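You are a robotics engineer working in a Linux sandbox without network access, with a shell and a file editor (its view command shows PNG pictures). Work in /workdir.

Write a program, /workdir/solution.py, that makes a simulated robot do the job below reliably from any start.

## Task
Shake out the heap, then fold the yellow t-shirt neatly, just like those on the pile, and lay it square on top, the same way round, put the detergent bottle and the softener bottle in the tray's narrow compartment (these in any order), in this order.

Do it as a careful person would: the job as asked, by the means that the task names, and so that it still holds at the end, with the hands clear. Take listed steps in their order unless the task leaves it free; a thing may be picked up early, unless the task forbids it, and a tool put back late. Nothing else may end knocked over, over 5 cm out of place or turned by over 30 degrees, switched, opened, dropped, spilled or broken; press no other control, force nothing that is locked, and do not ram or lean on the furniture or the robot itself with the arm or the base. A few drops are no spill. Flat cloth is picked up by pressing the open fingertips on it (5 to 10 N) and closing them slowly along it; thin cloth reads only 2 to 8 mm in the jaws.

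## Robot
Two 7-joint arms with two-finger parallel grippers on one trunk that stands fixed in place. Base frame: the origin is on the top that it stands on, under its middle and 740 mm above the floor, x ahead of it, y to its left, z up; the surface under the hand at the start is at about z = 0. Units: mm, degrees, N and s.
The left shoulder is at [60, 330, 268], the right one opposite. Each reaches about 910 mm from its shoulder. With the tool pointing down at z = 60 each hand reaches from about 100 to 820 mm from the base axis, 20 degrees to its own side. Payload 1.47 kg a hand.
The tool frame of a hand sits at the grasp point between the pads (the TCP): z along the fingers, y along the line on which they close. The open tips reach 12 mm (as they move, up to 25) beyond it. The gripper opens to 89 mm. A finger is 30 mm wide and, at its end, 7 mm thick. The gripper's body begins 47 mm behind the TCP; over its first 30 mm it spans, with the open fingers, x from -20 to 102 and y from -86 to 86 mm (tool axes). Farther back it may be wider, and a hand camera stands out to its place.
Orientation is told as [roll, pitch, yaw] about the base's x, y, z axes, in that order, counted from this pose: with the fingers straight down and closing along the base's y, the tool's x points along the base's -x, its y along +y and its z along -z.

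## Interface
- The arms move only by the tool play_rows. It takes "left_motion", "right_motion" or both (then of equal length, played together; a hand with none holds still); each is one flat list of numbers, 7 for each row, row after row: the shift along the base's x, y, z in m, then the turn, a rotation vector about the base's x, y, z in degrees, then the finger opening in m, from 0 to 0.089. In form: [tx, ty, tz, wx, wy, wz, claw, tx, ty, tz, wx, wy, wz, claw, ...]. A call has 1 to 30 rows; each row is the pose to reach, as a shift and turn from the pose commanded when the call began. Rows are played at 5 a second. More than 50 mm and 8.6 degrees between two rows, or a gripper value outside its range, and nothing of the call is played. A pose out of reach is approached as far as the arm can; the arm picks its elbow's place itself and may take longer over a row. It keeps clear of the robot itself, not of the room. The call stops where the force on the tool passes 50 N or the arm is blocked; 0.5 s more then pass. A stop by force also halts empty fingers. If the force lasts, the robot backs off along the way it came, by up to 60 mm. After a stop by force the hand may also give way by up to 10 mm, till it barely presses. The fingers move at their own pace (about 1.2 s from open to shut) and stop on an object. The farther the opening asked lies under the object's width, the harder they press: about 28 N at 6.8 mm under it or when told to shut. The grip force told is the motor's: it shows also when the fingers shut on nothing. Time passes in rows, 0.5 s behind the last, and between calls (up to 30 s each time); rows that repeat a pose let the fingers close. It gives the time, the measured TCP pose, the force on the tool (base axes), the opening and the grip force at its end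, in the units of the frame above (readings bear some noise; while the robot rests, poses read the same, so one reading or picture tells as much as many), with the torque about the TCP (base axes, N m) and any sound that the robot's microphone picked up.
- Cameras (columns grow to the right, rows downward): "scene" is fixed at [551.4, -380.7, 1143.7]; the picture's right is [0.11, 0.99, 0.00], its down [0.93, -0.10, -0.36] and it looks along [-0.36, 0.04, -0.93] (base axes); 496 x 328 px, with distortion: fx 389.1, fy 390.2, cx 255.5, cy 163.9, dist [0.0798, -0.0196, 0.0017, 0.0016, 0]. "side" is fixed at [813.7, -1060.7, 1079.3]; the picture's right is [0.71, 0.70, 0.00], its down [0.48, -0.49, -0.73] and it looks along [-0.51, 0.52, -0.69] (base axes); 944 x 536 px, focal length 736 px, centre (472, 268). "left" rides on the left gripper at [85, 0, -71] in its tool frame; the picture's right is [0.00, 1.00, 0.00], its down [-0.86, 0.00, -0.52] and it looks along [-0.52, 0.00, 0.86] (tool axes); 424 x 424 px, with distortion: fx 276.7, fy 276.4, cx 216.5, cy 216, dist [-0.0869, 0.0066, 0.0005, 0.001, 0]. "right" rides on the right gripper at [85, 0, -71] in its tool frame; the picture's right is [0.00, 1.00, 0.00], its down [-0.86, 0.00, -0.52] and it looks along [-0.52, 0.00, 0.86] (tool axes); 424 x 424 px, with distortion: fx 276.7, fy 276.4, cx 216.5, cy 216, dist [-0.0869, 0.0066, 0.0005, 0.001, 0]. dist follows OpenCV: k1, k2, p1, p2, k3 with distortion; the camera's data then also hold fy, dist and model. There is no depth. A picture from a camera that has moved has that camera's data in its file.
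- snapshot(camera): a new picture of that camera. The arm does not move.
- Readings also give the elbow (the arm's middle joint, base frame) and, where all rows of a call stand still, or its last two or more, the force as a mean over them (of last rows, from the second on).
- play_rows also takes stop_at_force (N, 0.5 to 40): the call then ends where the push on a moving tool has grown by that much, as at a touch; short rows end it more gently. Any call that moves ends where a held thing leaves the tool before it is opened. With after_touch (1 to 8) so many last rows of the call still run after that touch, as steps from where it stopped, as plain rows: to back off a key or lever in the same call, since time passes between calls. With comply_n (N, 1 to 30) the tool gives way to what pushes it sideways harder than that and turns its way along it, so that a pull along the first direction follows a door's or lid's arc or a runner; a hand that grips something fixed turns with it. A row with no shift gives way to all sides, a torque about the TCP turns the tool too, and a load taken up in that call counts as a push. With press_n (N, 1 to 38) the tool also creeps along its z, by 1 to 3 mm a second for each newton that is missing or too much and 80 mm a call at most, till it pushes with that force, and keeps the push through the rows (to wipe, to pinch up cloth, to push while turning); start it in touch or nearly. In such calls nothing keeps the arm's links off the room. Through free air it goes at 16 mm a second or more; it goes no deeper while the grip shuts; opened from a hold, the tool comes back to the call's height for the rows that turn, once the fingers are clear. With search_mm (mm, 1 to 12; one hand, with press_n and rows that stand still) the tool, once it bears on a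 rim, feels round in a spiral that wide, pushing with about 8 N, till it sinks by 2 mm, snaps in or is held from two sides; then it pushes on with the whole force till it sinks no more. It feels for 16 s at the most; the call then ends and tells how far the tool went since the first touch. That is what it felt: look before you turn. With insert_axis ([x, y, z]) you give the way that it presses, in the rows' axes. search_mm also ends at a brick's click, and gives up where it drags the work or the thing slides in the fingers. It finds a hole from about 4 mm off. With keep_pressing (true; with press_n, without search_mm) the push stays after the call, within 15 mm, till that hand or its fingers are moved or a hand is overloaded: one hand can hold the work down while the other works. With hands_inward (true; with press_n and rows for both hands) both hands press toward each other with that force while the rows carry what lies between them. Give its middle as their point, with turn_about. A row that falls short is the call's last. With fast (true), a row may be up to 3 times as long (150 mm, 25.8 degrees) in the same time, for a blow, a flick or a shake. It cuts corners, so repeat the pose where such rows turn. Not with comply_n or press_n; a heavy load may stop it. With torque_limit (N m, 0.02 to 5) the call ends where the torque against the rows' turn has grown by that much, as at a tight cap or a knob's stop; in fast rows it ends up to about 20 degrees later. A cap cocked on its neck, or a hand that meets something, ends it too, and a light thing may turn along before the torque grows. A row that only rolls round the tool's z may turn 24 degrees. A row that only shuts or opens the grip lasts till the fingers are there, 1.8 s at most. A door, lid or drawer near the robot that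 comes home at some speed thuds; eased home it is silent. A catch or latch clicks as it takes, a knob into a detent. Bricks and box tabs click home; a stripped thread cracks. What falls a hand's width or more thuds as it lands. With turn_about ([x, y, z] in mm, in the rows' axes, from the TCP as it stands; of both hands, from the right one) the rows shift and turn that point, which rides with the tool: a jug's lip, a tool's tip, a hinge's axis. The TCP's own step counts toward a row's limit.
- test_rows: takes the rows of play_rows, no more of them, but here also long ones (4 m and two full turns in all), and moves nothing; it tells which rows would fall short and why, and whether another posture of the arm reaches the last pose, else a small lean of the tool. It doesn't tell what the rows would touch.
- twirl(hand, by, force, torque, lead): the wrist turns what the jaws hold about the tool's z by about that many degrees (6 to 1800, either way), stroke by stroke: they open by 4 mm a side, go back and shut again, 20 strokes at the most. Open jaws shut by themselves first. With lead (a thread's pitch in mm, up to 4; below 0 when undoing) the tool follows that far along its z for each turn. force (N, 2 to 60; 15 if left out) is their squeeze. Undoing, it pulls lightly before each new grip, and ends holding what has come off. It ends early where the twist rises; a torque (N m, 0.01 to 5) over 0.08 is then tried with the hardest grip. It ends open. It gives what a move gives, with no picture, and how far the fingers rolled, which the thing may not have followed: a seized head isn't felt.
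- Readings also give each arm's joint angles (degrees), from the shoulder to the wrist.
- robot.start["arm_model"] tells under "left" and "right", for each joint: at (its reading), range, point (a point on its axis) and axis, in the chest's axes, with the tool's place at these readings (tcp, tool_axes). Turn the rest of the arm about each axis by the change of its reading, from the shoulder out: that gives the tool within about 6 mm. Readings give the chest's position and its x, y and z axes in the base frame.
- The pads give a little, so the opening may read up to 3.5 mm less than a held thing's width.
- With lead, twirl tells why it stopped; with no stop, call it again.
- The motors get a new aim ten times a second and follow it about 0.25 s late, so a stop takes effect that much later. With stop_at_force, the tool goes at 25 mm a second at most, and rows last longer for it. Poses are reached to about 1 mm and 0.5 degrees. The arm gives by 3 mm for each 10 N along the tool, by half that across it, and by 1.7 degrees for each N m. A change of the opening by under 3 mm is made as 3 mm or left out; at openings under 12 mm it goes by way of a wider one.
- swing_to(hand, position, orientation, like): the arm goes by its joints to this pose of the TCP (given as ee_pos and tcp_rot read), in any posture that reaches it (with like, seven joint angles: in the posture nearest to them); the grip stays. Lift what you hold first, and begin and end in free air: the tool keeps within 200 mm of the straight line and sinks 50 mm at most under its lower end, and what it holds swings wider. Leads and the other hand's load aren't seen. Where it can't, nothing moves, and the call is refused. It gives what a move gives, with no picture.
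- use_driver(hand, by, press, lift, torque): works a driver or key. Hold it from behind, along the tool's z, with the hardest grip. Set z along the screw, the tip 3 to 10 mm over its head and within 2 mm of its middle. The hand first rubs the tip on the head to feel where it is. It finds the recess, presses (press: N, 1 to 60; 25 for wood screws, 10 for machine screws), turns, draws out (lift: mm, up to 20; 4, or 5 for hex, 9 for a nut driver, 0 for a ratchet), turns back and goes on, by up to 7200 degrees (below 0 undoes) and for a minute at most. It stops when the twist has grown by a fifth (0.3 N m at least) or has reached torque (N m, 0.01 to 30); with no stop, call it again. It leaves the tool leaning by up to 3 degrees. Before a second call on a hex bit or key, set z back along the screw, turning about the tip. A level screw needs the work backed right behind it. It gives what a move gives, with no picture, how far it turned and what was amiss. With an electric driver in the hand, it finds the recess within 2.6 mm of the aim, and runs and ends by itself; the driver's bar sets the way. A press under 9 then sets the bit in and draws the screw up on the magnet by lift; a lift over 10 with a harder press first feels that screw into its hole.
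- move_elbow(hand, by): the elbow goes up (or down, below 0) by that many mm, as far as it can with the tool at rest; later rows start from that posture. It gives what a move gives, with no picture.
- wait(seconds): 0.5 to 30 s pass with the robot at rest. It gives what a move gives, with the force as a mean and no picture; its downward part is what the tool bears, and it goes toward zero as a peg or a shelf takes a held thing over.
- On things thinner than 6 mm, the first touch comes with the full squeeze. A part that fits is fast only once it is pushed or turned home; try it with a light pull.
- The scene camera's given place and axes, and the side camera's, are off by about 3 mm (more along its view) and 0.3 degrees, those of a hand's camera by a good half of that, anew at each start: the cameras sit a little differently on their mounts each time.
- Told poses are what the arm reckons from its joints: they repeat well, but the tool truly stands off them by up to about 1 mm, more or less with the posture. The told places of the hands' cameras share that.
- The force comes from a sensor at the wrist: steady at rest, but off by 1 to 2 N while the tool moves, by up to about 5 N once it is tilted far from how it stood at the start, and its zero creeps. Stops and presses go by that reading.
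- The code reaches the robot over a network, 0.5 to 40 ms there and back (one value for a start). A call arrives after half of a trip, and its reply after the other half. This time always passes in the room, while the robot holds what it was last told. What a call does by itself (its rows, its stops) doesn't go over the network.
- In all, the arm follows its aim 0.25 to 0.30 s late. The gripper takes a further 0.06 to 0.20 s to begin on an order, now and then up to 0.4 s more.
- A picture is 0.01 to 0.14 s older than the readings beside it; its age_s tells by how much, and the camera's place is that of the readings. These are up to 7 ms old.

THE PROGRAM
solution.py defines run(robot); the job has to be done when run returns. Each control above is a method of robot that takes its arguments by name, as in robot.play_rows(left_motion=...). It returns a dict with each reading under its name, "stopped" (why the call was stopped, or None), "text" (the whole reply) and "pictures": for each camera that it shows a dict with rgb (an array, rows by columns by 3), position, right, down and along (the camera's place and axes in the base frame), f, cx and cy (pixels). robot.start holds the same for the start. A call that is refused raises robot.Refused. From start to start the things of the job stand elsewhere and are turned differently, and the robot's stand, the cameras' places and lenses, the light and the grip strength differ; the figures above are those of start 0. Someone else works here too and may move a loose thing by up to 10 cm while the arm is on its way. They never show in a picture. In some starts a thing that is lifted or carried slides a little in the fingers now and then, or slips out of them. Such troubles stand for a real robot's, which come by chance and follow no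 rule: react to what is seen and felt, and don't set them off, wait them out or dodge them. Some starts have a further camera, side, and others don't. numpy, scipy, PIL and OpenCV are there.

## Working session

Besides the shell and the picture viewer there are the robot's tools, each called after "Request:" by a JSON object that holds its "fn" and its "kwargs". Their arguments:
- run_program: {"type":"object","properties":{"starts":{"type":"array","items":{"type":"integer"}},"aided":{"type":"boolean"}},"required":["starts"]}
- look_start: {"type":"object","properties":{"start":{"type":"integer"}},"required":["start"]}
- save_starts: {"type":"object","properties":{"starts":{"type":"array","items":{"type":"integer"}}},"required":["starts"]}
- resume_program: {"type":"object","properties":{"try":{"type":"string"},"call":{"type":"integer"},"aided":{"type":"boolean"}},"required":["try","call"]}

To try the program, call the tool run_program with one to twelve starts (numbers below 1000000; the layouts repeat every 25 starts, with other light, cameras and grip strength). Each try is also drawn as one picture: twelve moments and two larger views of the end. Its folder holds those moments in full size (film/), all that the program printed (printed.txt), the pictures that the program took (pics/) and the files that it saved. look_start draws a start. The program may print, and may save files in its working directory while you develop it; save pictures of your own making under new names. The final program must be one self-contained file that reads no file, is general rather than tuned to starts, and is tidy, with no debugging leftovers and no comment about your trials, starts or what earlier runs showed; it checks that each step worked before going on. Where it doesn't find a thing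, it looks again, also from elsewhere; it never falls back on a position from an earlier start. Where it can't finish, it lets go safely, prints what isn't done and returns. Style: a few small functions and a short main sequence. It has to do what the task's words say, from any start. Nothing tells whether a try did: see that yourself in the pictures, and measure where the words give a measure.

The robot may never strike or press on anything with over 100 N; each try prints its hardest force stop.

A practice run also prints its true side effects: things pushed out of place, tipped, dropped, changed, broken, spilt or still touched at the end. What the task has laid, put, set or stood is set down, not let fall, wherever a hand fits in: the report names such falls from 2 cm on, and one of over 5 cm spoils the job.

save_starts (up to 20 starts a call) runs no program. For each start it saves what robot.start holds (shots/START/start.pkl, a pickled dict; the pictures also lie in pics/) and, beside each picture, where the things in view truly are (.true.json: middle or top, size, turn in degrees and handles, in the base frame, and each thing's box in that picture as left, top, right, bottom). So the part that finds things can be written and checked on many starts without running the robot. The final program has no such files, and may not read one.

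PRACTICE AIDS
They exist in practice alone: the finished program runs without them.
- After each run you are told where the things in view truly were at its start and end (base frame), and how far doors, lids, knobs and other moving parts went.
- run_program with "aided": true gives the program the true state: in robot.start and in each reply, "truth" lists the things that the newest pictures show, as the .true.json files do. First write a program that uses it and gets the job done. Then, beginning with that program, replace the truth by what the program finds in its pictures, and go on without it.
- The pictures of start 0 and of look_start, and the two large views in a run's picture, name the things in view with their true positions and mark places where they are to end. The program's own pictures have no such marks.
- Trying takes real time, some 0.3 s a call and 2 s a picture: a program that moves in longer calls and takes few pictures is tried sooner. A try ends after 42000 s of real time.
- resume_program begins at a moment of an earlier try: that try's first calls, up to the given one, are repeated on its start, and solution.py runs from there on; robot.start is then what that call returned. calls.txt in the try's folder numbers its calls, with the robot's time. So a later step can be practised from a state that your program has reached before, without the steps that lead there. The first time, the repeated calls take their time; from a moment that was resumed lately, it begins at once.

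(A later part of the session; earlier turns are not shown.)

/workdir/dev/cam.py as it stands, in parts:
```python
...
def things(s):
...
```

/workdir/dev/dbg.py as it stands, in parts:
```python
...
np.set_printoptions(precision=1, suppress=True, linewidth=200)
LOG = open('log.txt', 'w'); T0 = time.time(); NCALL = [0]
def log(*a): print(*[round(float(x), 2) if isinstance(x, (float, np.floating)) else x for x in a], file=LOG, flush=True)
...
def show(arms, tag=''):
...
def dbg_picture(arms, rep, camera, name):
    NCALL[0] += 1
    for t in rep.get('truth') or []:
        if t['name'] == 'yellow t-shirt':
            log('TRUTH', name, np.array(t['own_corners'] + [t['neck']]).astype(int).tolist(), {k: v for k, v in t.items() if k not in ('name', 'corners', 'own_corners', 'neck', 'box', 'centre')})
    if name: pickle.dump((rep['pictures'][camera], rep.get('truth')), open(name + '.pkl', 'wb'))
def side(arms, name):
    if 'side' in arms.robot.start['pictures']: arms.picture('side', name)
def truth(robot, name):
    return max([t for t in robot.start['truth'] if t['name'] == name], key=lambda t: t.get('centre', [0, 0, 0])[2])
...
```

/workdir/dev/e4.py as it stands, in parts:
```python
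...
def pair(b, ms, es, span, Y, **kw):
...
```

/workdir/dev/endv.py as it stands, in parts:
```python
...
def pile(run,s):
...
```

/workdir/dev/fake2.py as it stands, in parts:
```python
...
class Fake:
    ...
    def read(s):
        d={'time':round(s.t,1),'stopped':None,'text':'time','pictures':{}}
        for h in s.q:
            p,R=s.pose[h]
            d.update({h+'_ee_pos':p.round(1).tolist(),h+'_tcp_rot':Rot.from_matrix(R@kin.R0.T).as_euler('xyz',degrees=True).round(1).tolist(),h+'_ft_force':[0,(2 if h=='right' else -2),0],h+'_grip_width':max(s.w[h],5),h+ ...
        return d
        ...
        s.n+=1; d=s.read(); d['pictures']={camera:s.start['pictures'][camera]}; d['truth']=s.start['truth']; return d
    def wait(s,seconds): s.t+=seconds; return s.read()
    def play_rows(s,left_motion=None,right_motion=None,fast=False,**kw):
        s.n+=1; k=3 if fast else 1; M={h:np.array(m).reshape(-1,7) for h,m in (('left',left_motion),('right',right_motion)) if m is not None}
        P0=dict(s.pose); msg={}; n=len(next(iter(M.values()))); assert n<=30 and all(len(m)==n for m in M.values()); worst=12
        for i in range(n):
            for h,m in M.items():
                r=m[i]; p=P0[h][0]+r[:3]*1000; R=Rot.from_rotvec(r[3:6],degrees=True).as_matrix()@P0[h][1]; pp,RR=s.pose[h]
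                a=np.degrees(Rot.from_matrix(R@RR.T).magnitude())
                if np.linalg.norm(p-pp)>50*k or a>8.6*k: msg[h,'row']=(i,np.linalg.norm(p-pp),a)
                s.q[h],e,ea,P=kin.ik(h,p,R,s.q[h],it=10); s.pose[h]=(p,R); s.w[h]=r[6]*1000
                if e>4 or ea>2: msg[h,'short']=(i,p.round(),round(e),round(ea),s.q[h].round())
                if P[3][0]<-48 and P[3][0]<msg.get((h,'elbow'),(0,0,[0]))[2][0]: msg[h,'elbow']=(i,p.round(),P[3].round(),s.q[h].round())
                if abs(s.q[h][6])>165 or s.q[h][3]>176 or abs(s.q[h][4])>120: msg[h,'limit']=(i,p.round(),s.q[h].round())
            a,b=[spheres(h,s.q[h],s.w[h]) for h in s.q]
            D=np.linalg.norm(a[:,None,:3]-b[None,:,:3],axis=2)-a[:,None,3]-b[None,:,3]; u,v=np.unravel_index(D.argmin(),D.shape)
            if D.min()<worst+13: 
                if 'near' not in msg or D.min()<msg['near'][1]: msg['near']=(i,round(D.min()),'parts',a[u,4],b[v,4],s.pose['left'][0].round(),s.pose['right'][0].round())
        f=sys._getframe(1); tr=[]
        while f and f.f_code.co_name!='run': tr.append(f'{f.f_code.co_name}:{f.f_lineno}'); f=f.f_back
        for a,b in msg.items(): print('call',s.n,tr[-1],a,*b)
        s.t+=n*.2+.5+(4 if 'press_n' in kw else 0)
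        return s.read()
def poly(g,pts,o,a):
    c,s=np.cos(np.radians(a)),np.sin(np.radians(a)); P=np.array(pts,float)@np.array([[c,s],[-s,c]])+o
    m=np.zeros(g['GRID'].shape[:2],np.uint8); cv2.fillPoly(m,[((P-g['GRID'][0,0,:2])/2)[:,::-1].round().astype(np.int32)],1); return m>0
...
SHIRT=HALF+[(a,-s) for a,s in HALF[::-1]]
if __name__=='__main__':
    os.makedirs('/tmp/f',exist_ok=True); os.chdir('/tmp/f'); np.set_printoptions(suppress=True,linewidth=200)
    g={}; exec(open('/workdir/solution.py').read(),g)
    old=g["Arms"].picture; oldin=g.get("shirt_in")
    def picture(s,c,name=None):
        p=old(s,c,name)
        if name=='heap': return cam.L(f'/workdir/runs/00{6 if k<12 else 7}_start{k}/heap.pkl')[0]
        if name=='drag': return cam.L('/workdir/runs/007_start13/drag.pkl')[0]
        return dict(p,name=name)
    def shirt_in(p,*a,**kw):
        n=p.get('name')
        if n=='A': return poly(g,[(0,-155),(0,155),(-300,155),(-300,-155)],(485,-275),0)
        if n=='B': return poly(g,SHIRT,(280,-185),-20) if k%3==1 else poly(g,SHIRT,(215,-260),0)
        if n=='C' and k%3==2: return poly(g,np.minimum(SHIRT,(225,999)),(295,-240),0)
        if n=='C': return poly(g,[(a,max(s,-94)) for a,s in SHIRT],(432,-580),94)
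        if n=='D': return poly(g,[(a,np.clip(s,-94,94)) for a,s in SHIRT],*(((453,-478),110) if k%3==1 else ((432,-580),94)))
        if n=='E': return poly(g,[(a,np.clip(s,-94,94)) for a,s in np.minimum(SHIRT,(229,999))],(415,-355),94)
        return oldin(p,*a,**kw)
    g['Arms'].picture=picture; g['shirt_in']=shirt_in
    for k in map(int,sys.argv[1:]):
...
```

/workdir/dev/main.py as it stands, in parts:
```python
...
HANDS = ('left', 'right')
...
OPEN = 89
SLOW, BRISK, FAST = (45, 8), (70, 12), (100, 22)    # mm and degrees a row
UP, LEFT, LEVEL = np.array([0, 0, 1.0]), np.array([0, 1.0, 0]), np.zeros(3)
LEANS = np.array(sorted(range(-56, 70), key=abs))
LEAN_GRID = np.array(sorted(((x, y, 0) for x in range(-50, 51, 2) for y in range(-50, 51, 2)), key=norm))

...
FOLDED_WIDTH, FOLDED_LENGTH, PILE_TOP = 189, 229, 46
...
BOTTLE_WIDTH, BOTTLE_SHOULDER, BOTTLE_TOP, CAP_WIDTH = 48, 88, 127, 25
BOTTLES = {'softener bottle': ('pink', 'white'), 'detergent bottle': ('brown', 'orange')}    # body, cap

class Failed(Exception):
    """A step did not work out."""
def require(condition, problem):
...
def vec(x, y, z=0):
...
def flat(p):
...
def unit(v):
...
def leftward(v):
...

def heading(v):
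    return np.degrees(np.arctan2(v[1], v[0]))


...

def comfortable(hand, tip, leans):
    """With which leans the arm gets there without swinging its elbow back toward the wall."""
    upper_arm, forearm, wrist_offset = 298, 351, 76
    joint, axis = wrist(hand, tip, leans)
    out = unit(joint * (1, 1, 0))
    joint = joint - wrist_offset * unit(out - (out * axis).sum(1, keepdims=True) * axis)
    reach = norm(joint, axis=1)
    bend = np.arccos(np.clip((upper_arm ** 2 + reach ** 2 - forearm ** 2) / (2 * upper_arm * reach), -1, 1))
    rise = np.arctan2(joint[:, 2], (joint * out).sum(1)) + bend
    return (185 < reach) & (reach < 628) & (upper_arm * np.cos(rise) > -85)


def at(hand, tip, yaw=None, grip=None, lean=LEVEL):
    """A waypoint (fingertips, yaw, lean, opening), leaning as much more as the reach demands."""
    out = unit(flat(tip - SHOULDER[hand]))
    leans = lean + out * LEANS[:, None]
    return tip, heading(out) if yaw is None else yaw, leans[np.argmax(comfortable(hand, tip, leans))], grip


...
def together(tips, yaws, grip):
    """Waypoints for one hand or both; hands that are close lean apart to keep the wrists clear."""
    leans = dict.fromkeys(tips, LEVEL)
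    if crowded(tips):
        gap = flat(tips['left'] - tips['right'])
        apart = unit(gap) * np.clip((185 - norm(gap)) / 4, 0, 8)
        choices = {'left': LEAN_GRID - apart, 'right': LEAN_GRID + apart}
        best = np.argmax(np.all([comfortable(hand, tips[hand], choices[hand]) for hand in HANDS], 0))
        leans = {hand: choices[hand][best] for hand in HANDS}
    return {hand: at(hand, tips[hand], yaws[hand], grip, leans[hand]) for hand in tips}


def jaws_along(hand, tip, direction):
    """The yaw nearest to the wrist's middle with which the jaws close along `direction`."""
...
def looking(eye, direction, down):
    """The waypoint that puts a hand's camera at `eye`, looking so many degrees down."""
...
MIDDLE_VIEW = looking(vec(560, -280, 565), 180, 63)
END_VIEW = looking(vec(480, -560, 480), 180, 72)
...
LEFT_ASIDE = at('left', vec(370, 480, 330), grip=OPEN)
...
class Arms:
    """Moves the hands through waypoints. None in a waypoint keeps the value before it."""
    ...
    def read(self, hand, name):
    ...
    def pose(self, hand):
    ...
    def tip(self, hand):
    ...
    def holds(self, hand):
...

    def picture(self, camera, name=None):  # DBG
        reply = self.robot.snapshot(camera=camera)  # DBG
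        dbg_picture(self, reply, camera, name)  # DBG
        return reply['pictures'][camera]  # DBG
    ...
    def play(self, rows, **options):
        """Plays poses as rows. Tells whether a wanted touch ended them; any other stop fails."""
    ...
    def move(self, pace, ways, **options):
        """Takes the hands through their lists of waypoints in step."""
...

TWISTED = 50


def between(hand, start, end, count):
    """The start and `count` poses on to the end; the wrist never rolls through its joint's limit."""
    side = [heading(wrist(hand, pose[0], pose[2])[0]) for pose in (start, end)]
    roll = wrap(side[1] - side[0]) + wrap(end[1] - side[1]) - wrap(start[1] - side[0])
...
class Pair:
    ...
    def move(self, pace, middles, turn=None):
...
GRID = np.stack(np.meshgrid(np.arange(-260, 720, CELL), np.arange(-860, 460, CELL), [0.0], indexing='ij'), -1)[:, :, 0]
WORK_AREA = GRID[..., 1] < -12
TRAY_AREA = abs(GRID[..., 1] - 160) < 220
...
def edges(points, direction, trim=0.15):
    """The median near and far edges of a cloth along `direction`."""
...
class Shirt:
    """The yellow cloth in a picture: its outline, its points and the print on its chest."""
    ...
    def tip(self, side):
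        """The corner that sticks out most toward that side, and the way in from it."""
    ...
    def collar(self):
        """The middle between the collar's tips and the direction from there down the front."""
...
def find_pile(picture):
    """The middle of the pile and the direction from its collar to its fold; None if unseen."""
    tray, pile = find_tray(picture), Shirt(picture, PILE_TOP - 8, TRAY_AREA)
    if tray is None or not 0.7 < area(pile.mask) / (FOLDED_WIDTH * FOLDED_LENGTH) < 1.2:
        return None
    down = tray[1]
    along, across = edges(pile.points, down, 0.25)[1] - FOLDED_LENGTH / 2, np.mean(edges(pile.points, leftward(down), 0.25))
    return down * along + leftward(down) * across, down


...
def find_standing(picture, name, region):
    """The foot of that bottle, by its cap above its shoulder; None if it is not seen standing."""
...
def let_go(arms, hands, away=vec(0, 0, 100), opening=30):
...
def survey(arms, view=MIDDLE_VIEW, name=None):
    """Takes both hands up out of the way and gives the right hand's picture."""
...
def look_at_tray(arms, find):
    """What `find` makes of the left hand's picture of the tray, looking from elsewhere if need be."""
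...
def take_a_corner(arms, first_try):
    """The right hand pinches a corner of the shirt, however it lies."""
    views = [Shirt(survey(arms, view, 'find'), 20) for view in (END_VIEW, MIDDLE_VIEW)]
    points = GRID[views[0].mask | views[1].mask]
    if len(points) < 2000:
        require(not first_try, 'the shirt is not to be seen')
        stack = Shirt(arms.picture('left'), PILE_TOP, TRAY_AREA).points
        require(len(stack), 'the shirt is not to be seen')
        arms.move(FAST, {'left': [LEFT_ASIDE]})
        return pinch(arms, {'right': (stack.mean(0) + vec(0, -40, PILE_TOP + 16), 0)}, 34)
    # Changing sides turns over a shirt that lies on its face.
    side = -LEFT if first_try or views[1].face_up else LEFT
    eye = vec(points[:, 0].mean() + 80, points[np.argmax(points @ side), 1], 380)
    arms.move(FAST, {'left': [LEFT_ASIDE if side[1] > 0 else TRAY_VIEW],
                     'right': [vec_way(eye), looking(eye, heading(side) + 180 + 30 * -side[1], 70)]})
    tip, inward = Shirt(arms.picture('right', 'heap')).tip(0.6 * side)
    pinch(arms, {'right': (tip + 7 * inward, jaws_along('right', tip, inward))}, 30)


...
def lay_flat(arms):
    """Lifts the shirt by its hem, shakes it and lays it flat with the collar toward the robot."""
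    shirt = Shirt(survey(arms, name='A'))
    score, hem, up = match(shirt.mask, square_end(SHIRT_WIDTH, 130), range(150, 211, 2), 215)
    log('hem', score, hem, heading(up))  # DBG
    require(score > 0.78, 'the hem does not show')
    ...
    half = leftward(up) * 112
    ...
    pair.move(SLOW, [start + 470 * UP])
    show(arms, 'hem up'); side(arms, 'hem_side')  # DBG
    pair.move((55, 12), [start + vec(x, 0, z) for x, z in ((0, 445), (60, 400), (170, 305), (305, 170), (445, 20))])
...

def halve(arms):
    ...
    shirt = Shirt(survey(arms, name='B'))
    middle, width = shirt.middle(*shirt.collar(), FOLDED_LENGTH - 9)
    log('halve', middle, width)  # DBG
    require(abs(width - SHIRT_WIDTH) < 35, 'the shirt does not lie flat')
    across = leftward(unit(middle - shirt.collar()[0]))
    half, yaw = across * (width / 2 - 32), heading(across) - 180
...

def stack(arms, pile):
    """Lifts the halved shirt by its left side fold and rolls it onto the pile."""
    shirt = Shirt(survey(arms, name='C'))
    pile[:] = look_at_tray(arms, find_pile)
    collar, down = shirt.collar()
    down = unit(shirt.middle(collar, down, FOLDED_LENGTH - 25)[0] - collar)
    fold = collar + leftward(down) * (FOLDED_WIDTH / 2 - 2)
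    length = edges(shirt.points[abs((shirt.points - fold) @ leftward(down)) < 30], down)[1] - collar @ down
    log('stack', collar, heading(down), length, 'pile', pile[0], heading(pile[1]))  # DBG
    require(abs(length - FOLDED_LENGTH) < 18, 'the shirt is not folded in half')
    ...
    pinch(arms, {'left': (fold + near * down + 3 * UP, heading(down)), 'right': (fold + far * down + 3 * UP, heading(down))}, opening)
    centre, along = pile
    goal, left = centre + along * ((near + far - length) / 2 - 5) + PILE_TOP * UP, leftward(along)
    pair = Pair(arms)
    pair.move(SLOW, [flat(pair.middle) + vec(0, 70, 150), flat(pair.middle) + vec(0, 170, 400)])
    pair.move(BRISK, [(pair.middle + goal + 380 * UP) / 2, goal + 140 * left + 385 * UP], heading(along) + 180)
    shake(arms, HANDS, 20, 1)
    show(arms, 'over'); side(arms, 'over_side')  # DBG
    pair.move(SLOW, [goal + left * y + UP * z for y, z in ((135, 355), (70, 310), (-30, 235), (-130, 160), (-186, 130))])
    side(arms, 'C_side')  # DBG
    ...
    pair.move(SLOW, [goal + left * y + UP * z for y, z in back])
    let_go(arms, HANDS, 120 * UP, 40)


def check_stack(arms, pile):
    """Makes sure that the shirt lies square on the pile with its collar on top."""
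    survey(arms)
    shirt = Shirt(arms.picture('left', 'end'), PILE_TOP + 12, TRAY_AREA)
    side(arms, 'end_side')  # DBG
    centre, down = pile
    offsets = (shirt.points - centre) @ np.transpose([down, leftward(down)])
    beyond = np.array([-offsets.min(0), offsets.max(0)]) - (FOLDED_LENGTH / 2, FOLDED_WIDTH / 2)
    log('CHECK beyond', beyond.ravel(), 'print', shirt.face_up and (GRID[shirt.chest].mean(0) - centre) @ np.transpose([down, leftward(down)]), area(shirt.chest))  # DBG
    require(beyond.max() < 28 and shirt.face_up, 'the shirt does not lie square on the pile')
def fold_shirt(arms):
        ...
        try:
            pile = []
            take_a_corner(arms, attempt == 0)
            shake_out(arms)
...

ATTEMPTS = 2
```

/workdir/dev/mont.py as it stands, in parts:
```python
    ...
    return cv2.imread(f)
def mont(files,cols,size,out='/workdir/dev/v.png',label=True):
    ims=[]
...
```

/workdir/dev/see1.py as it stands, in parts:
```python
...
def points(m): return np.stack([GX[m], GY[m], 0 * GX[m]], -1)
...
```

```bash
cd /workdir/dev; python3 - <<'E'
s=open('main.py').read()
def rep(a,b):
    global s
    assert s.count(a)==1,(s.count(a),a)
    s=s.replace(a,b)
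rep("\n\nTWISTED = 50\n\n\n","\n\n")
rep("\n\nATTEMPTS = 2\n","")
rep("SLOW, BRISK, FAST = (45, 8), (70, 12), (100, 22)    # mm and degrees a row\n","CREEP, SLOW, BRISK, FAST = (10, 8), (45, 8), (70, 12), (100, 22)    # mm and degrees a row\nTWISTED = 50                         # roll of the upper arm that calls for a new posture\nATTEMPTS = 2\n")
rep("'right': [vec_way(eye), looking(eye, heading(side) + 180 + 30 * -side[1], 70)]})","'right': [looking(eye, 180 + 60 * side[1], 70)]})")
rep("for view in (END_VIEW, MIDDLE_VIEW)]","for view in (MIDDLE_VIEW, END_VIEW)]")
rep("views[1].face_up else LEFT","views[0].face_up else LEFT")
rep("""        stack = Shirt(arms.picture('left'), PILE_TOP, TRAY_AREA).points
        require(len(stack), 'the shirt is not to be seen')""","""        points = Shirt(arms.picture('left'), PILE_TOP, TRAY_AREA).points
        require(len(points), 'the shirt is not to be seen')""")
rep("(stack.mean(0) + vec","(points.mean(0) + vec")
rep("""    middle, width = shirt.middle(*shirt.collar(), FOLDED_LENGTH - 9)
""","""    collar, down = shirt.collar()
    middle, width = shirt.middle(collar, down, FOLDED_LENGTH - 9)
""")
rep("unit(middle - shirt.collar()[0])","unit(middle - collar)")
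rep("def stack(arms, pile):\n    \"\"\"Lifts the halved shirt by its left side fold and rolls it onto the pile.\"\"\"","def stack(arms):\n    \"\"\"Lifts the halved shirt by its left side fold and rolls it onto the pile, whose place it gives.\"\"\"")
rep("    pile[:] = look_at_tray(arms, find_pile)\n","    tray, along, pile = look_at_tray(arms, find_pile)\n")
rep("'pile', pile[0], heading(pile[1]))","'pile', tray + pile @ frame(along), heading(along))")
rep("""    centre, along = pile
    goal, left = centre + along""","""    goal, left = tray + pile @ frame(along) + along""")
rep("    let_go(arms, HANDS, 120 * UP, 40)\n","    let_go(arms, HANDS, 120 * UP, 40)\n    return pile\n")
rep("""    centre, down = pile
    offsets = (shirt.points - centre) @ np.transpose([down, leftward(down)])
""","""    offsets = (shirt.points - tray) @ frame(along).T - pile
""")
rep("    shirt = Shirt(arms.picture('left', 'end')","    tray, along = look_at_tray(arms, find_tray)\n    shirt = Shirt(arms.picture('left', 'end')")
rep("(GRID[shirt.chest].mean(0) - centre) @ np.transpose([down, leftward(down)])","(GRID[shirt.chest].mean(0) - tray) @ frame(along).T - pile")
rep("            pile = []\n","")
rep("            stack(arms, pile)\n            return check_stack(arms, pile)\n","            return check_stack(arms, stack(arms))\n")
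rep('''    """The middle of the pile and the direction from its collar to its fold; None if unseen."""''','''    """The tray as find_tray gives it and the pile's middle in the tray's axes; None if unseen."""''')
rep("""    down = tray[1]
    along, across = edges(pile.points, down, 0.25)[1] - FOLDED_LENGTH / 2, np.mean(edges(pile.points, leftward(down), 0.25))
    return down * along + leftward(down) * across, down
""","""    origin, along = tray
    far, sides = (edges(pile.points - origin, axis, 0.25) for axis in frame(along))
    return origin, along, np.array([far[1] - FOLDED_LENGTH / 2, np.mean(sides)])
""")
rep("def heading(v):","def frame(v):\n    return np.array([v, leftward(v)])\n\n\ndef heading(v):")
s+='''

# ---------------------------------------------------------------- the bottles

def around(place, radius):
    return norm(GRID - flat(place), axis=-1) < radius


def locate(arms, name):
    """The feet of the bottles that stand on the table; the named one is looked for from several sides."""
    for view in (END_VIEW, MIDDLE_VIEW):
        picture = survey(arms, view, 'bottles')
        feet = {each: find_standing(picture, each, WORK_AREA) for each in BOTTLES}
        if feet[name] is not None:
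            return {each: foot for each, foot in feet.items() if foot is not None}
    raise Failed('it is not to be seen standing on the table')


def take_bottle(arms, name):
    """Grips the bottle from above, with the jaws clear of the other one, and lifts it a little."""
    feet = locate(arms, name)
    foot = feet.pop(name)
    near = [other - foot for other in feet.values() if norm(other - foot) < 130]
    yaw = jaws_along('right', foot, leftward(near[0]) if near else vec(1, 0))
    for _ in range(5):
        arms.move(FAST, {'right': [at('right', foot + ABOVE_BOTTLE * UP, yaw, OPEN)]})
        aim, foot = foot, find_standing(arms.picture('right', 'near'), name, around(foot, 150))
        require(foot is not None, 'it is no longer where it was')
        if norm(foot - aim) < 10:
            break
    blocked = arms.move(SLOW, {'right': [at('right', foot + z * UP, yaw) for z in (ABOVE_BOTTLE - 25, BOTTLE_GRIP)]}, stop_at_force=6)
    require(not blocked, 'the fingers met something on their way down')
    arms.play({'right': [(*arms.pose('right')[:3], BOTTLE_WIDTH + play) for play in (8, -8, -8)]})
    show(arms, 'gripped')  # DBG
    require(arms.holds('right'), 'the fingers missed it')
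    arms.move(SLOW, {'right': [at('right', foot + CARRY * UP, yaw)]})


def stand_in_tray(arms, name, offset):
    """Carries the held bottle to the narrow compartment and stands it that far left of the middle."""
    start, yaw, gate = flat(arms.tip('right')), arms.yaw('right'), vec(300, -90)
    way = [(start + vec(0, 90), yaw), (vec(max(start[0], 440), -330), 90), (gate, 90)]
    arms.move(SLOW, {'right': [at('right', point + CARRY * UP, yaw) for point, yaw in way]})
    tray, along = look_at_tray(arms, find_tray)
    slot, left, yaw = tray + leftward(along) * offset, leftward(along), heading(along) + 90
    arms.move(FAST, {'left': [LEFT_ASIDE]})
    arms.move(SLOW, {'right': [at('right', point + CARRY * UP, yaw) for point in (tray - 170 * left, slot)]})
    require(arms.holds('right'), 'it left the hand')
    set_down(arms)
    require(find_standing(arms.picture('right', 'put'), name, around(slot, 20)) is not None, 'it does not stand in the tray')


def set_down(arms):
    """Lowers a held bottle till it stands, lets go and rises clear of it."""
    here = flat(arms.tip('right'))
    if arms.holds('right'):
        arms.move(CREEP, {'right': [(here + (BOTTLE_GRIP - 10) * UP, None, None, None)]}, stop_at_force=3)
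        show(arms, 'down')  # DBG
    arms.play({'right': [(*arms.pose('right')[:3], BOTTLE_WIDTH + play) for play in (12, 32)]})
    arms.move(SLOW, {'right': [(here + (ABOVE_BOTTLE + 25) * UP, None, None, None)]})


def stow(arms, name, offset):
    for _ in range(ATTEMPTS):
        try:
            take_bottle(arms, name)
            return stand_in_tray(arms, name, offset)
        except Failed as problem:
            print(f'Starting the {name} again:', problem)
            log('FAILED', name, problem); show(arms, 'failed')  # DBG
            if arms.tip('right')[2] < ABOVE_BOTTLE:
                set_down(arms)
    raise Failed('too many attempts failed')


def run(robot):
    arms = Arms(robot)
    steps = {'folding the shirt onto the pile': (fold_shirt,),
             'putting the softener bottle in the tray': (stow, 'softener bottle', 28),
             'putting the detergent bottle in the tray': (stow, 'detergent bottle', -62)}
    for title, (step, *arguments) in steps.items():
        try:
            step(arms, *arguments)
        except Failed as problem:
            print(f'Not done: {title} ({problem})')
    survey(arms)
    arms.picture('left', 'final'); show(arms, 'final')  # DBG
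'''
rep("BOTTLES = {","BOTTLE_GRIP, CARRY, ABOVE_BOTTLE = 68, 103, 165    # heights of the fingertips\nBOTTLES = {")
open('main.py','w').write(s)
E
cat > build.py <<'E'
import sys,re
s=open('/workdir/dev/main.py').read()
if sys.argv[1]=='dev':
    s=s+'\n\n'+open('/workdir/dev/dbg.py').read()+''.join('\n'+open('/workdir/dev/'+f).read() for f in sys.argv[2:])
else:
    s=''.join(l.replace('#REL ','') for l in s.splitlines(True) if '# DBG' not in l)
    s=re.sub(r"picture\(('left'|'right'|hand|camera), ('\w+'|name)\)",r"picture(\1)",s)
    s=s.replace(", name=None)",")").replace("survey(arms, name='","survey(arms, ~'")
    s=re.sub(r"survey\(arms, ~'\w+'\)","survey(arms)",s); s=re.sub(r"survey\(arms, (\w+), '\w+'\)",r"survey(arms, \1)",s)
open('/workdir/solution.py','w').write(s)
E
python3 - <<'E'
s=open('/workdir/dev/dbg.py').read()
s=s[:s.index('def truth(')]
s=s.replace("    if name: pickle.dump((rep['pictures'][camera], rep.get('truth')), open(name + '.pkl', 'wb'))","""        elif 'bottle' in t['name'] or t['name'] == 'brown offer tray':
            c = np.array(t['centre']); old = SEEN.get(t['name'], c); SEEN[t['name']] = c
            if norm(c - old) > 3: log('MOVED', t['name'], old, c, t.get('tilt'))
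    if name:
        NAMES[name] = NAMES.get(name, 0) + 1
        name += '' if NAMES[name] == 1 else str(NAMES[name]); log('PIC', name, 'call', NCALL[0])
        pickle.dump((rep['pictures'][camera], rep.get('truth')), open(name + '.pkl', 'wb'))""")
s=s.replace("NCALL = [0]","NCALL = [0]; NAMES = {}; SEEN = {}")
s=s.replace("def side(arms, name):","def side_view(arms, name):")
s+='''_run = run
def run(robot):
    try: _run(robot)
    except Exception:
        import traceback; log(traceback.format_exc()); print(traceback.format_exc()[-600:])
'''
open('/workdir/dev/dbg.py','w').write(s)
E
sed -i "s/side(arms, '/side_view(arms, '/g" main.py; python3 build.py dev; cat dbg.py; ls ../runs/009_start17 ../runs/009_start14
```

```text
import pickle, time
np.set_printoptions(precision=1, suppress=True, linewidth=200)
LOG = open('log.txt', 'w'); T0 = time.time(); NCALL = [0]; NAMES = {}; SEEN = {}
def log(*a): print(*[round(float(x), 2) if isinstance(x, (float, np.floating)) else x for x in a], file=LOG, flush=True)
def dbg_reply(arms, rep):
    NCALL[0] += 1
    if rep.get('stopped'): log('STOP', NCALL[0], rep['stopped']); show(arms, 'stop')
    for l in rep['text'].split('\n'):
        if not l.startswith(('left', 'right', 'time', 'chest', 'stops so far', 'hardest press', 'stopped')): log('TEXT', l)
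def show(arms, tag=''):
    log('TIME', tag, arms.state['time'], round(time.time() - T0), 'call', NCALL[0])
    for h in HANDS:
        p = arms.pose(h)
        log('  ', h[0], p[0].round(), round(p[1]), p[2][:2].round(), 'F', arms.read(h, 'ft_force'), 'w', arms.read(h, 'grip_width'), 'q', arms.read(h, 'joint angles').round().astype(int))
def dbg_picture(arms, rep, camera, name):
    NCALL[0] += 1
    for t in rep.get('truth') or []:
        if t['name'] == 'yellow t-shirt':
            log('TRUTH', name, np.array(t['own_corners'] + [t['neck']]).astype(int).tolist(), {k: v for k, v in t.items() if k not in ('name', 'corners', 'own_corners', 'neck', 'box', 'centre')})
        elif 'bottle' in t['name'] or t['name'] == 'brown offer tray':
            c = np.array(t['centre']); old = SEEN.get(t['name'], c); SEEN[t['name']] = c
            if norm(c - old) > 3: log('MOVED', t['name'], old, c, t.get('tilt'))
    if name:
        NAMES[name] = NAMES.get(name, 0) + 1
        name += '' if NAMES[name] == 1 else str(NAMES[name]); log('PIC', name, 'call', NCALL[0])
        pickle.dump((rep['pictures'][camera], rep.get('truth')), open(name + '.pkl', 'wb'))
def side_view(arms, name):
    if 'side' in arms.robot.start['pictures']: arms.picture('side', name)
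_run = run
def run(robot):
    try: _run(robot)
    except Exception:
        import traceback; log(traceback.format_exc()); print(traceback.format_exc()[-600:])
../runs/009_start14:
A.pkl
B.pkl
C.pkl
C_side.pkl
calls.txt
carry_side.pkl
drag.pkl
end.pkl
end_side.pkl
film
film.png
hang_side.pkl
heap.pkl
log.txt
over_side.pkl
pics
printed.txt
solution.py

../runs/009_start17:
A.pkl
B.pkl
C.pkl
C_side.pkl
calls.txt
carry_side.pkl
drag.pkl
end.pkl
end_side.pkl
film
film.png
hang_side.pkl
heap.pkl
log.txt
over_side.pkl
pics
printed.txt
solution.py
```

```bash
cd /workdir/dev; python3 - <<'E'
s=open('fake2.py').read()
s=s[:s.index('def poly(')]
s=s.replace("    def wait(s,seconds)","    def swing_to(s,**kw): print('swing',kw); return s.read()\n    def wait(s,seconds)")
s=s.replace("h+'_grip_width':max(s.w[h],5)","h+'_grip_width':(46.5 if s.w[h]==40 else max(s.w[h],5))")
s=s.replace("for a,b in msg.items(): print('call',s.n,tr[-1],a,*b)","for a,b in msg.items(): print('call',s.n,[t for t in tr if t.split(':')[0] not in('play','move','call','play_rows')][:2],a,*b)")
s+='''
if __name__=='__main__':
    os.makedirs('/tmp/f',exist_ok=True); os.chdir('/tmp/f'); np.set_printoptions(suppress=True,linewidth=200)
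    g={}; exec(open('/workdir/solution.py').read(),g)
    old=g["Arms"].picture
    def picture(s,c,name=None):
        p=old(s,c,name); R='/workdir/runs/'
        if name=='heap': return cam.L(R+f'00{6 if k<12 else 7}_start{k}/heap.pkl')[0]
        if name=='find': return cam.L(R+f'00{6 if k<12 else 7}_start{k}/heap.pkl')[0]
        if name in('drag','A','B','C','end'): return cam.L(R+f'009_start{(14,17)[k%2]}/{name}.pkl')[0]
        if name=='tray': return cam.L(R+f'010_start{25+k%12}/pile.pkl')[0]
        return p
    g['Arms'].picture=picture; g['ATTEMPTS']=1
    g['find_standing']=lambda p,n,r: g['flat'](cam.things(k)[n]['centre'])
    for k in map(int,sys.argv[1:]):
        f=Fake(k); print('start',k); g['run'](f); print('  time',round(f.t),'calls',f.n)
        t=open('log.txt').read()
        if 'Traceback' in t: print(t[t.index('Traceback'):][:2500]); break
'''
open('fake3.py','w').write(s)
E
time python3 fake3.py 0 1 2 2>&1 | tail -60
```

```text
start 0
call 28 ['shake:485', 'lay_flat:585'] ('right', 'elbow') 2 [ 264. -368.  480.] [ -55. -311.  542.] [-10. -33.  -0. 102.  -0. 121.  80.]
call 53 ['shake:485', 'stack:627'] near 0 23 parts 5.0 4.0 [274. 244. 429.] [442. 273. 430.]
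call 55 ['stack:629', 'fold_shirt:656'] near 11 1 parts 5.0 4.0 [331. -61. 201.] [499. -31. 201.]
call 57 ['stack:632', 'fold_shirt:656'] near 0 3 parts 5.0 4.0 [327. -38. 223.] [495.  -8. 223.]
call 59 ['let_go:494', 'stack:633'] near 0 16 parts 5.0 4.0 [290. 188. 130.] [456. 218. 130.]
Starting the shirt again: the shirt does not lie square on the pile
Not done: folding the shirt onto the pile (the shirt could not be folded neatly)
  time 133 calls 97
start 1
call 28 ['shake:485', 'lay_flat:585'] ('right', 'elbow') 0 [ 264. -368.  480.] [ -56. -313.  542.] [ -9. -33.  -1. 102.  -0. 121.  80.]
call 52 ['stack:626', 'fold_shirt:656'] near 4 -14 parts 9.0 7.0 [324. 258. 451.] [475. 232. 448.]
call 53 ['shake:485', 'stack:627'] near 1 -6 parts 9.0 7.0 [324. 311. 456.] [473. 281. 451.]
call 55 ['stack:629', 'fold_shirt:656'] near 1 -9 parts 9.0 7.0 [324. 304. 446.] [475. 278. 442.]
call 59 ['let_go:494', 'stack:633'] near 0 22 parts 9.0 7.0 [314. 236. 130.] [476. 220. 129.]
Starting the shirt again: the shirt does not lie square on the pile
Not done: folding the shirt onto the pile (the shirt could not be folded neatly)
  time 136 calls 97
start 2
call 28 ['shake:485', 'lay_flat:585'] ('right', 'elbow') 2 [ 264. -368.  480.] [ -55. -311.  542.] [-10. -33.  -0. 102.  -0. 121.  80.]
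call 52 ['stack:626', 'fold_shirt:656'] near 4 -18 parts 9.0 7.0 [319. 263. 451.] [475. 250. 447.]
call 53 ['shake:485', 'stack:627'] near 0 -12 parts 9.0 7.0 [316. 317. 435.] [471. 303. 430.]
call 55 ['stack:629', 'fold_shirt:656'] near 0 -15 parts 9.0 7.0 [316. 313. 451.] [472. 301. 446.]
call 59 ['let_go:494', 'stack:633'] near 0 24 parts 9.0 7.0 [312. 240. 129.] [481. 241. 129.]
Starting the shirt again: the shirt does not lie square on the pile
Not done: folding the shirt onto the pile (the shirt could not be folded neatly)
  time 141 calls 99
real	0m13.851s
user	0m13.423s
sys	0m0.455s
```

```bash
cd /workdir/runs; for s in 14 17 20 23; do echo == $s; tail -22 009_start$s/log.txt | cut -c1-220; done
```

```text
== 14
   l [ 505. -115.   14.] -91 [-0.  0.] F [-0.1  0.3 -0.1] w 3.6 q [ 39  44   8  86  -7  51 -41]
   r [ 504. -364.   14.] -91 [-0.  0.] F [ 0.   0.2 -0.2] w 4.0 q [-32  17  27 133 -14  33  96]
TRUTH C [[423, -387, 2], [335, -130, 2], [430, -66, 1], [391, -413, 1], [293, -215, 2]] {'top_z': 29.0, 'lies_open': 0.53}
collar 0.95 [ 280. -212.    0.] -4 232.26
TIME pinched 100.1 2291 call 45
   l [ 335. -127.    3.] -4 [ 5. -1.] F [-0.6  0.7  8.2] w 4.4 q [ 45  28  16 117 -20  34  71]
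   r [ 502. -134.    5.] -4 [-4.  0.] F [-0.8 -0.1  7. ] w 5.2 q [ -9  28  33 121 -20  41  41]
pile [462.0, 156.0, 35.0] 81.0
TRUTH carry_side [[419, 79, 111], [339, 47, 388], [412, 76, 287], [371, 41, 69], [300, 28, 323]] {'top_z': 415.0, 'lies_open': 0.1}
TIME over 105.4 2438 call 49
   l [417. 304. 431.] -11 [23. 49.] F [ 0.3 -0.4 -0.8] w 4.0 q [ 25 -25  12 120 -48  96  25]
   r [581. 279. 429.] -11 [13. 50.] F [-0.9  0.2  0.3] w 4.4 q [ 19  43  49  54 -10  45  59]
TRUTH over_side [[496, 346, 148], [423, 316, 424], [493, 334, 333], [447, 322, 107], [385, 295, 358]] {'top_z': 449.0, 'lies_open': 0.11}
TRUTH C_side [[454, 168, 64], [368, -10, 158], [445, 26, 74], [426, 223, 52], [333, -5, 102]] {'top_z': 196.0, 'lies_open': 0.35}
TIME on pile 112.0 2642 call 53
   l [407. 240.  70.] -11 [12.  9.] F [ 0.3 -0.5 -0.1] w 3.6 q [ 21 -12  -2 158 -28  29  32]
   r [571. 212.  70.] -11 [ 4. 11.] F [-0.8 -0.1  0.1] w 4.0 q [ 30  62  32  53 -27  61  66]
TRUTH end [[455, 169, 58], [409, 231, 54], [461, 146, 57], [425, 225, 47], [357, 179, 47]] {'top_z': 81.0, 'lies_open': 0.31}
TRUTH end_side [[455, 169, 58], [409, 231, 54], [461, 146, 57], [425, 225, 47], [357, 179, 47]] {'top_z': 81.0, 'lies_open': 0.31}
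TIME end 118.7 2739 call 58
   l [370. 481. 331.] 20 [ 0. -0.] F [0.1 0.3 0.1] w 88.8 q [ 10 -30 -26 120 -12  87   7]
   r [487. 156. 290.] 0 [11.  0.] F [-0.2  0.2 -0.1] w 88.4 q [ 27  36  43  63 -33  84  64]
== 17
   l [ 505. -120.   15.] -90 [-0. -0.] F [-0.4  0.  -0.1] w 3.6 q [ 39  44   8  85  -7  51 -41]
   r [ 506. -361.   14.] -90 [-0.  0.] F [-0.4 -0.1  0.4] w 4.0 q [-46  20  41 133 -23  34 103]
TRUTH C [[348, -390, 2], [331, -104, 2], [435, -61, 1], [398, -409, 16], [304, -230, 2]] {'top_z': 40.0, 'lies_open': 0.5}
collar 0.93 [ 288. -226.    0.] 0 228.0
TIME pinched 107.1 2394 call 45
   l [ 337. -138.    5.] 0 [ 6. -1.] F [-0.1 -1.2  6.9] w 6.8 q [ 48  29  14 115 -21  35  76]
   r [ 499. -135.    6.] 0 [-5. -0.] F [0.1 0.3 7.1] w 7.2 q [-18  32  43 120 -28  45  42]
pile [367.0, 130.0, 35.0] 81.0
TRUTH carry_side [[346, 53, 139], [335, 39, 378], [413, 66, 290], [398, 30, 82], [305, 27, 322]] {'top_z': 419.0, 'lies_open': 0.09}
TIME over 113.0 2563 call 49
   l [324. 278. 431.] -10 [ 8. 41.] F [-0.1  0.2 -0.5] w 6.5 q [ 34 -27  10 112 -33 114  23]
   r [484. 253. 432.] -10 [-4. 43.] F [-0.6  0.2 -0.5] w 6.8 q [12 39 60 58 -8 63 65]
TRUTH over_side [[331, 301, 174], [324, 289, 418], [402, 310, 341], [376, 275, 114], [292, 285, 357]] {'top_z': 453.0, 'lies_open': 0.09}
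TRUTH C_side [[314, 139, 54], [272, -39, 159], [351, -4, 77], [364, 180, 55], [244, -25, 107]] {'top_z': 201.0, 'lies_open': 0.3}
TIME on pile 119.7 2788 call 53
   l [312. 206.  70.] -10 [4. 1.] F [-0.3 -0.5 -0.2] w 6.1 q [ 31 -27  -3 167  -7  37  23]
   r [472. 180.  70.] -10 [-8.  3.] F [ 0.  -0.1  0.4] w 6.5 q [ 24  56  43  67 -28  71  72]
TRUTH end [[314, 139, 48], [310, 212, 56], [375, 129, 53], [355, 190, 47], [269, 139, 47]] {'top_z': 91.0, 'lies_open': 0.29}
TRUTH end_side [[314, 139, 48], [310, 212, 56], [375, 129, 53], [355, 190, 47], [269, 139, 47]] {'top_z': 91.0, 'lies_open': 0.29}
TIME end 126.5 2850 call 58
   l [370. 480. 330.] 20 [0. 0.] F [-0.4 -0.4 -0.1] w 88.6 q [ 11 -30 -27 121 -13  87   8]
   r [393. 129. 290.] 0 [11.  0.] F [-0.2  0.  -0.3] w 88.9 q [-65 -28 106  89  20  75  41]
== 20
   l [ 505. -118.   15.] -91 [-0. -0.] F [-0.1  0.   0.2] w 3.7 q [ 38  44   9  86  -8  51 -41]
   r [ 505. -362.   14.] -90 [-0.  0.] F [-0.4  0.2  0.9] w 4.1 q [-37  18  32 133 -17  33  99]
TRUTH C [[393, -362, 2], [408, -106, 2], [387, -80, 1], [384, -402, 1], [294, -250, 2]] {'top_z': 31.0, 'lies_open': 0.53}
collar 0.97 [ 282. -252.    0.] 4 254.93
TIME pinched 110.4 2454 call 45
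   l [ 324. -159.    2.] 4 [ 1. -0.] F [0.1 1.1 8. ] w 4.8 q [ 45  34  18 108 -16  40  76]
   r [ 513. -144.    4.] 4 [ 0. -0.] F [0.3 0.5 5.9] w 4.8 q [-14  28  36 123 -28  37  38]
pile [461.0, 183.0, 35.0] 101.0
TRUTH carry_side [[456, 43, 115], [491, 82, 264], [386, 47, 269], [377, 9, 75], [290, 10, 320]] {'top_z': 412.0, 'lies_open': 0.13}
TIME over 116.9 2591 call 49
   l [356. 305. 430.] 10 [-3.  0.] F [0.  0.2 0. ] w 4.1 q [ 22 -27 -11 104  -5 106  22]
   r [543. 341. 431.] 10 [31. 42.] F [-0.6 -1.5  0.8] w 4.4 q [ 34  44  42  51 -40  42  60]
TRUTH over_side [[520, 360, 144], [545, 392, 280], [411, 341, 301], [421, 299, 109], [325, 293, 352]] {'top_z': 443.0, 'lies_open': 0.14}
TRUTH C_side [[527, 231, 62], [564, 116, 70], [470, 55, 57], [423, 230, 51], [377, -7, 104]] {'top_z': 190.0, 'lies_open': 0.37}
TIME on pile 124.2 2789 call 53
   l [368. 241.  70.] 10 [12. 14.] F [-0.1  0.2  0.7] w 4.1 q [ 18 -18   8 162 -28  34  58]
   r [555. 276.  69.] 10 [12. 14.] F [ 0.  -0.8 -0.3] w 4.1 q [ 34  66  37  51 -41  55  56]
TRUTH end [[526, 239, 49], [546, 158, 58], [447, 158, 56], [421, 232, 47], [350, 166, 47]] {'top_z': 93.0, 'lies_open': 0.33}
TRUTH end_side [[526, 239, 49], [546, 158, 58], [447, 158, 56], [421, 232, 47], [350, 166, 47]] {'top_z': 93.0, 'lies_open': 0.33}
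TIME end 128.8 2847 call 58
   l [373. 483. 330.] 22 [-2. -2.] F [-0.4  0.4 -0.1] w 88.7 q [ 13 -27 -30 117 -12  89   8]
   r [482. 187. 291.] 1 [12.  1.] F [0.6 0.  0.2] w 88.7 q [ 31  41  45  55 -39  87  66]
== 23
   l [ 503. -116.   15.] -90 [-0.  0.] F [0.7 0.1 0.5] w 4.0 q [ 40  44   7  86  -6  51 -41]
   r [ 505. -365.   14.] -90 [0. 0.] F [ 0.1 -0.1 -0.4] w 4.3 q [-56  24  50 132 -32  36 108]
TRUTH C [[388, -378, 4], [427, -78, 2], [400, -78, 1], [404, -412, 1], [295, -252, 2]] {'top_z': 31.0, 'lies_open': 0.52}
collar 0.98 [ 284. -250.    0.] 4 249.22
TIME pinched 103.8 2309 call 45
   l [ 328. -158.    2.] 4 [ 1. -0.] F [0.3 0.8 7.6] w 4.0 q [ 48  33  15 108 -13  40  74]
   r [ 509. -139.    4.] 4 [-0. -0.] F [0.3 0.  7.3] w 6.8 q [-23  32  47 122 -36  41  44]
pile [481.0, 125.0, 35.0] 87.0
TRUTH carry_side [[414, 14, 130], [443, 62, 306], [392, 61, 290], [381, 19, 71], [295, 2, 318]] {'top_z': 421.0, 'lies_open': 0.1}
TIME over 110.7 2496 call 49
   l [413. 269. 431.] -5 [25. 40.] F [0.4 0.4 0.2] w 4.0 q [ 31 -26   9 118 -42  94  33]
   r [595. 258. 430.] -5 [24. 40.] F [ 0.1 -0.2 -0.8] w 6.5 q [ 18  43  54  53 -34  50  64]
TRUTH over_side [[553, 252, 143], [530, 295, 307], [472, 307, 328], [460, 255, 111], [390, 299, 360]] {'top_z': 452.0, 'lies_open': 0.11}
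TRUTH C_side [[561, 126, 52], [512, -6, 71], [464, -17, 67], [466, 177, 52], [358, -40, 102]] {'top_z': 202.0, 'lies_open': 0.35}
TIME on pile 118.1 2734 call 53
   l [409. 194.  70.] -5 [7. 8.] F [ 0.6 -0.1  0.3] w 4.0 q [ 26  -7  -1 150 -18  35  34]
   r [591. 184.  70.] -4 [5. 8.] F [-0.1 -0.3 -0.1] w 6.5 q [ 24  64  43  53 -40  65  63]
TRUTH end [[562, 127, 47], [528, 81, 51], [471, 124, 52], [465, 178, 47], [369, 125, 47]] {'top_z': 89.0, 'lies_open': 0.33}
TRUTH end_side [[562, 127, 47], [528, 81, 51], [471, 124, 52], [465, 178, 47], [369, 125, 47]] {'top_z': 89.0, 'lies_open': 0.33}
TIME end 123.2 2805 call 58
   l [370. 481. 330.] 20 [-0.  0.] F [0.4 0.1 0.1] w 88.8 q [ 14 -31 -29 120 -14  87   9]
   r [505. 125. 289.] 0 [11. -0.] F [-0.4 -0.1  0.2] w 88.3 q [ 16  36  53  68 -38  84  65]
```

```bash
cd /workdir/dev; python3 - <<'E'
s=open('main.py').read()
def rep(a,b):
    global s
    assert s.count(a)==1,(s.count(a),a)
    s=s.replace(a,b)
rep('''def comfortable(hand, tip, leans):
    """With which leans the arm gets there without swinging its elbow back toward the wall."""''','''def strain(hand, tip, leans):
    """For each lean, by how much the arm overreaches or swings its elbow back toward the wall."""''')
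rep("return (185 < reach) & (reach < 628) & (upper_arm * np.cos(rise) > -85)","return np.maximum([185 - reach, reach - 628, -85 - upper_arm * np.cos(rise)], 0).sum(0)")
rep("leans[np.argmax(comfortable(hand, tip, leans))]","leans[np.argmin(strain(hand, tip, leans))]")
rep("np.argmax(np.all([comfortable(hand, tips[hand], choices[hand]) for hand in HANDS], 0))","np.argmin(sum(strain(hand, tips[hand], choices[hand]) for hand in HANDS))")
rep("for x in range(-50, 51, 2) for y in range(-50, 51, 2)","for x in range(-60, 61, 2) for y in range(-60, 61, 2)")
rep("[(pair.middle + goal + 380 * UP) / 2, goal + 140 * left + 385 * UP]","[(pair.middle + goal + 360 * UP) / 2, goal + 125 * left + 358 * UP]")
rep("((135, 355), (70, 310),","((70, 310),")
open('main.py','w').write(s)
E
python3 build.py dev; time python3 fake3.py `seq 0 11` 2>&1 | grep -v "^Start\|^Not\|lay_flat:585" | cut -c1-170
```

```text
start 0
call 53 ['shake:485', 'stack:627'] near 0 23 parts 5.0 4.0 [277. 230. 403.] [445. 260. 404.]
call 55 ['stack:629', 'fold_shirt:656'] near 10 1 parts 5.0 4.0 [331. -61. 201.] [499. -31. 201.]
call 57 ['stack:632', 'fold_shirt:656'] near 0 3 parts 5.0 4.0 [327. -38. 223.] [495.  -8. 223.]
call 59 ['let_go:494', 'stack:633'] near 0 16 parts 5.0 4.0 [290. 188. 130.] [456. 218. 130.]
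  time 132 calls 97
start 1
call 59 ['let_go:494', 'stack:633'] near 0 22 parts 9.0 7.0 [314. 236. 130.] [476. 220. 129.]
  time 134 calls 97
start 2
call 59 ['let_go:494', 'stack:633'] near 0 24 parts 9.0 7.0 [313. 240. 129.] [481. 241. 129.]
  time 140 calls 99
start 3
call 52 ['stack:626', 'fold_shirt:656'] near 5 20 parts 9.0 6.0 [382. 264. 419.] [546. 281. 421.]
call 53 ['shake:485', 'stack:627'] near 1 20 parts 9.0 6.0 [382. 264. 419.] [546. 281. 421.]
call 55 ['stack:629', 'fold_shirt:656'] near 9 1 parts 5.0 4.0 [421. -27. 201.] [585. -10. 201.]
call 57 ['stack:632', 'fold_shirt:656'] near 0 2 parts 5.0 4.0 [418.  -5. 223.] [583.  13. 223.]
call 58 ['let_go:489', 'stack:633'] near 0 24 parts 9.0 6.0 [389. 221.  93.] [553. 238.  94.]
call 59 ['let_go:494', 'stack:633'] near 3 17 parts 9.0 7.0 [393. 257. 229.] [554. 235. 213.]
  time 132 calls 97
start 4
call 52 ['stack:626', 'fold_shirt:656'] near 4 20 parts 9.0 6.0 [380. 268. 420.] [550. 274. 421.]
call 53 ['shake:485', 'stack:627'] near 0 20 parts 9.0 6.0 [380. 268. 400.] [550. 274. 401.]
call 55 ['stack:629', 'fold_shirt:656'] near 9 9 parts 5.0 4.0 [397. -25. 201.] [567. -19. 201.]
call 57 ['stack:632', 'fold_shirt:656'] near 0 12 parts 5.0 4.0 [396.  -2. 223.] [567.   4. 223.]
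call 58 ['let_go:489', 'stack:633'] near 0 25 parts 9.0 6.0 [383. 225.  94.] [554. 231.  95.]
call 59 ['let_go:494', 'stack:633'] near 3 22 parts 9.0 7.0 [389. 274. 234.] [555. 227. 214.]
  time 138 calls 99
start 5
call 52 ['stack:626', 'fold_shirt:656'] near 3 22 parts 9.0 6.0 [389. 254. 420.] [553. 254. 422.]
call 53 ['shake:485', 'stack:627'] near 1 22 parts 9.0 6.0 [389. 254. 420.] [553. 254. 422.]
call 55 ['stack:629', 'fold_shirt:656'] near 9 17 parts 5.0 4.0 [394. -40. 201.] [560. -40. 201.]
call 57 ['stack:632', 'fold_shirt:656'] near 0 20 parts 5.0 4.0 [394. -17. 223.] [560. -17. 223.]
  time 138 calls 99
start 6
  time 140 calls 99
start 7
call 52 ['stack:626', 'fold_shirt:656'] near 3 23 parts 9.0 6.0 [411. 251. 421.] [574. 233. 422.]
call 53 ['shake:485', 'stack:627'] near 1 23 parts 9.0 6.0 [411. 251. 421.] [574. 233. 422.]
call 55 ['stack:629', 'fold_shirt:656'] near 0 23 parts 9.0 6.0 [409. 234. 406.] [572. 217. 407.]
  time 137 calls 99
start 8
call 52 ['stack:626', 'fold_shirt:656'] near 3 20 parts 9.0 6.0 [410. 247. 421.] [580. 235. 422.]
call 53 ['shake:485', 'stack:627'] near 0 20 parts 9.0 6.0 [410. 247. 401.] [580. 235. 402.]
call 55 ['stack:629', 'fold_shirt:656'] near 10 17 parts 5.0 4.0 [396. -48. 201.] [566. -60. 201.]
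call 57 ['stack:632', 'fold_shirt:656'] near 0 20 parts 5.0 4.0 [397. -25. 223.] [568. -37. 223.]
call 59 ['let_go:494', 'stack:633'] near 2 24 parts 9.0 6.0 [408. 201. 213.] [579. 189. 214.]
  time 132 calls 97
start 9
call 59 ['let_go:494', 'stack:633'] near 0 24 parts 9.0 7.0 [316. 226. 130.] [479. 215. 129.]
  time 132 calls 97
start 10
  time 133 calls 97
start 11
call 59 ['let_go:494', 'stack:633'] near 0 24 parts 9.0 7.0 [304. 228. 130.] [467. 223. 129.]
  time 140 calls 99
real	0m54.494s
user	0m52.508s
sys	0m1.716s
```

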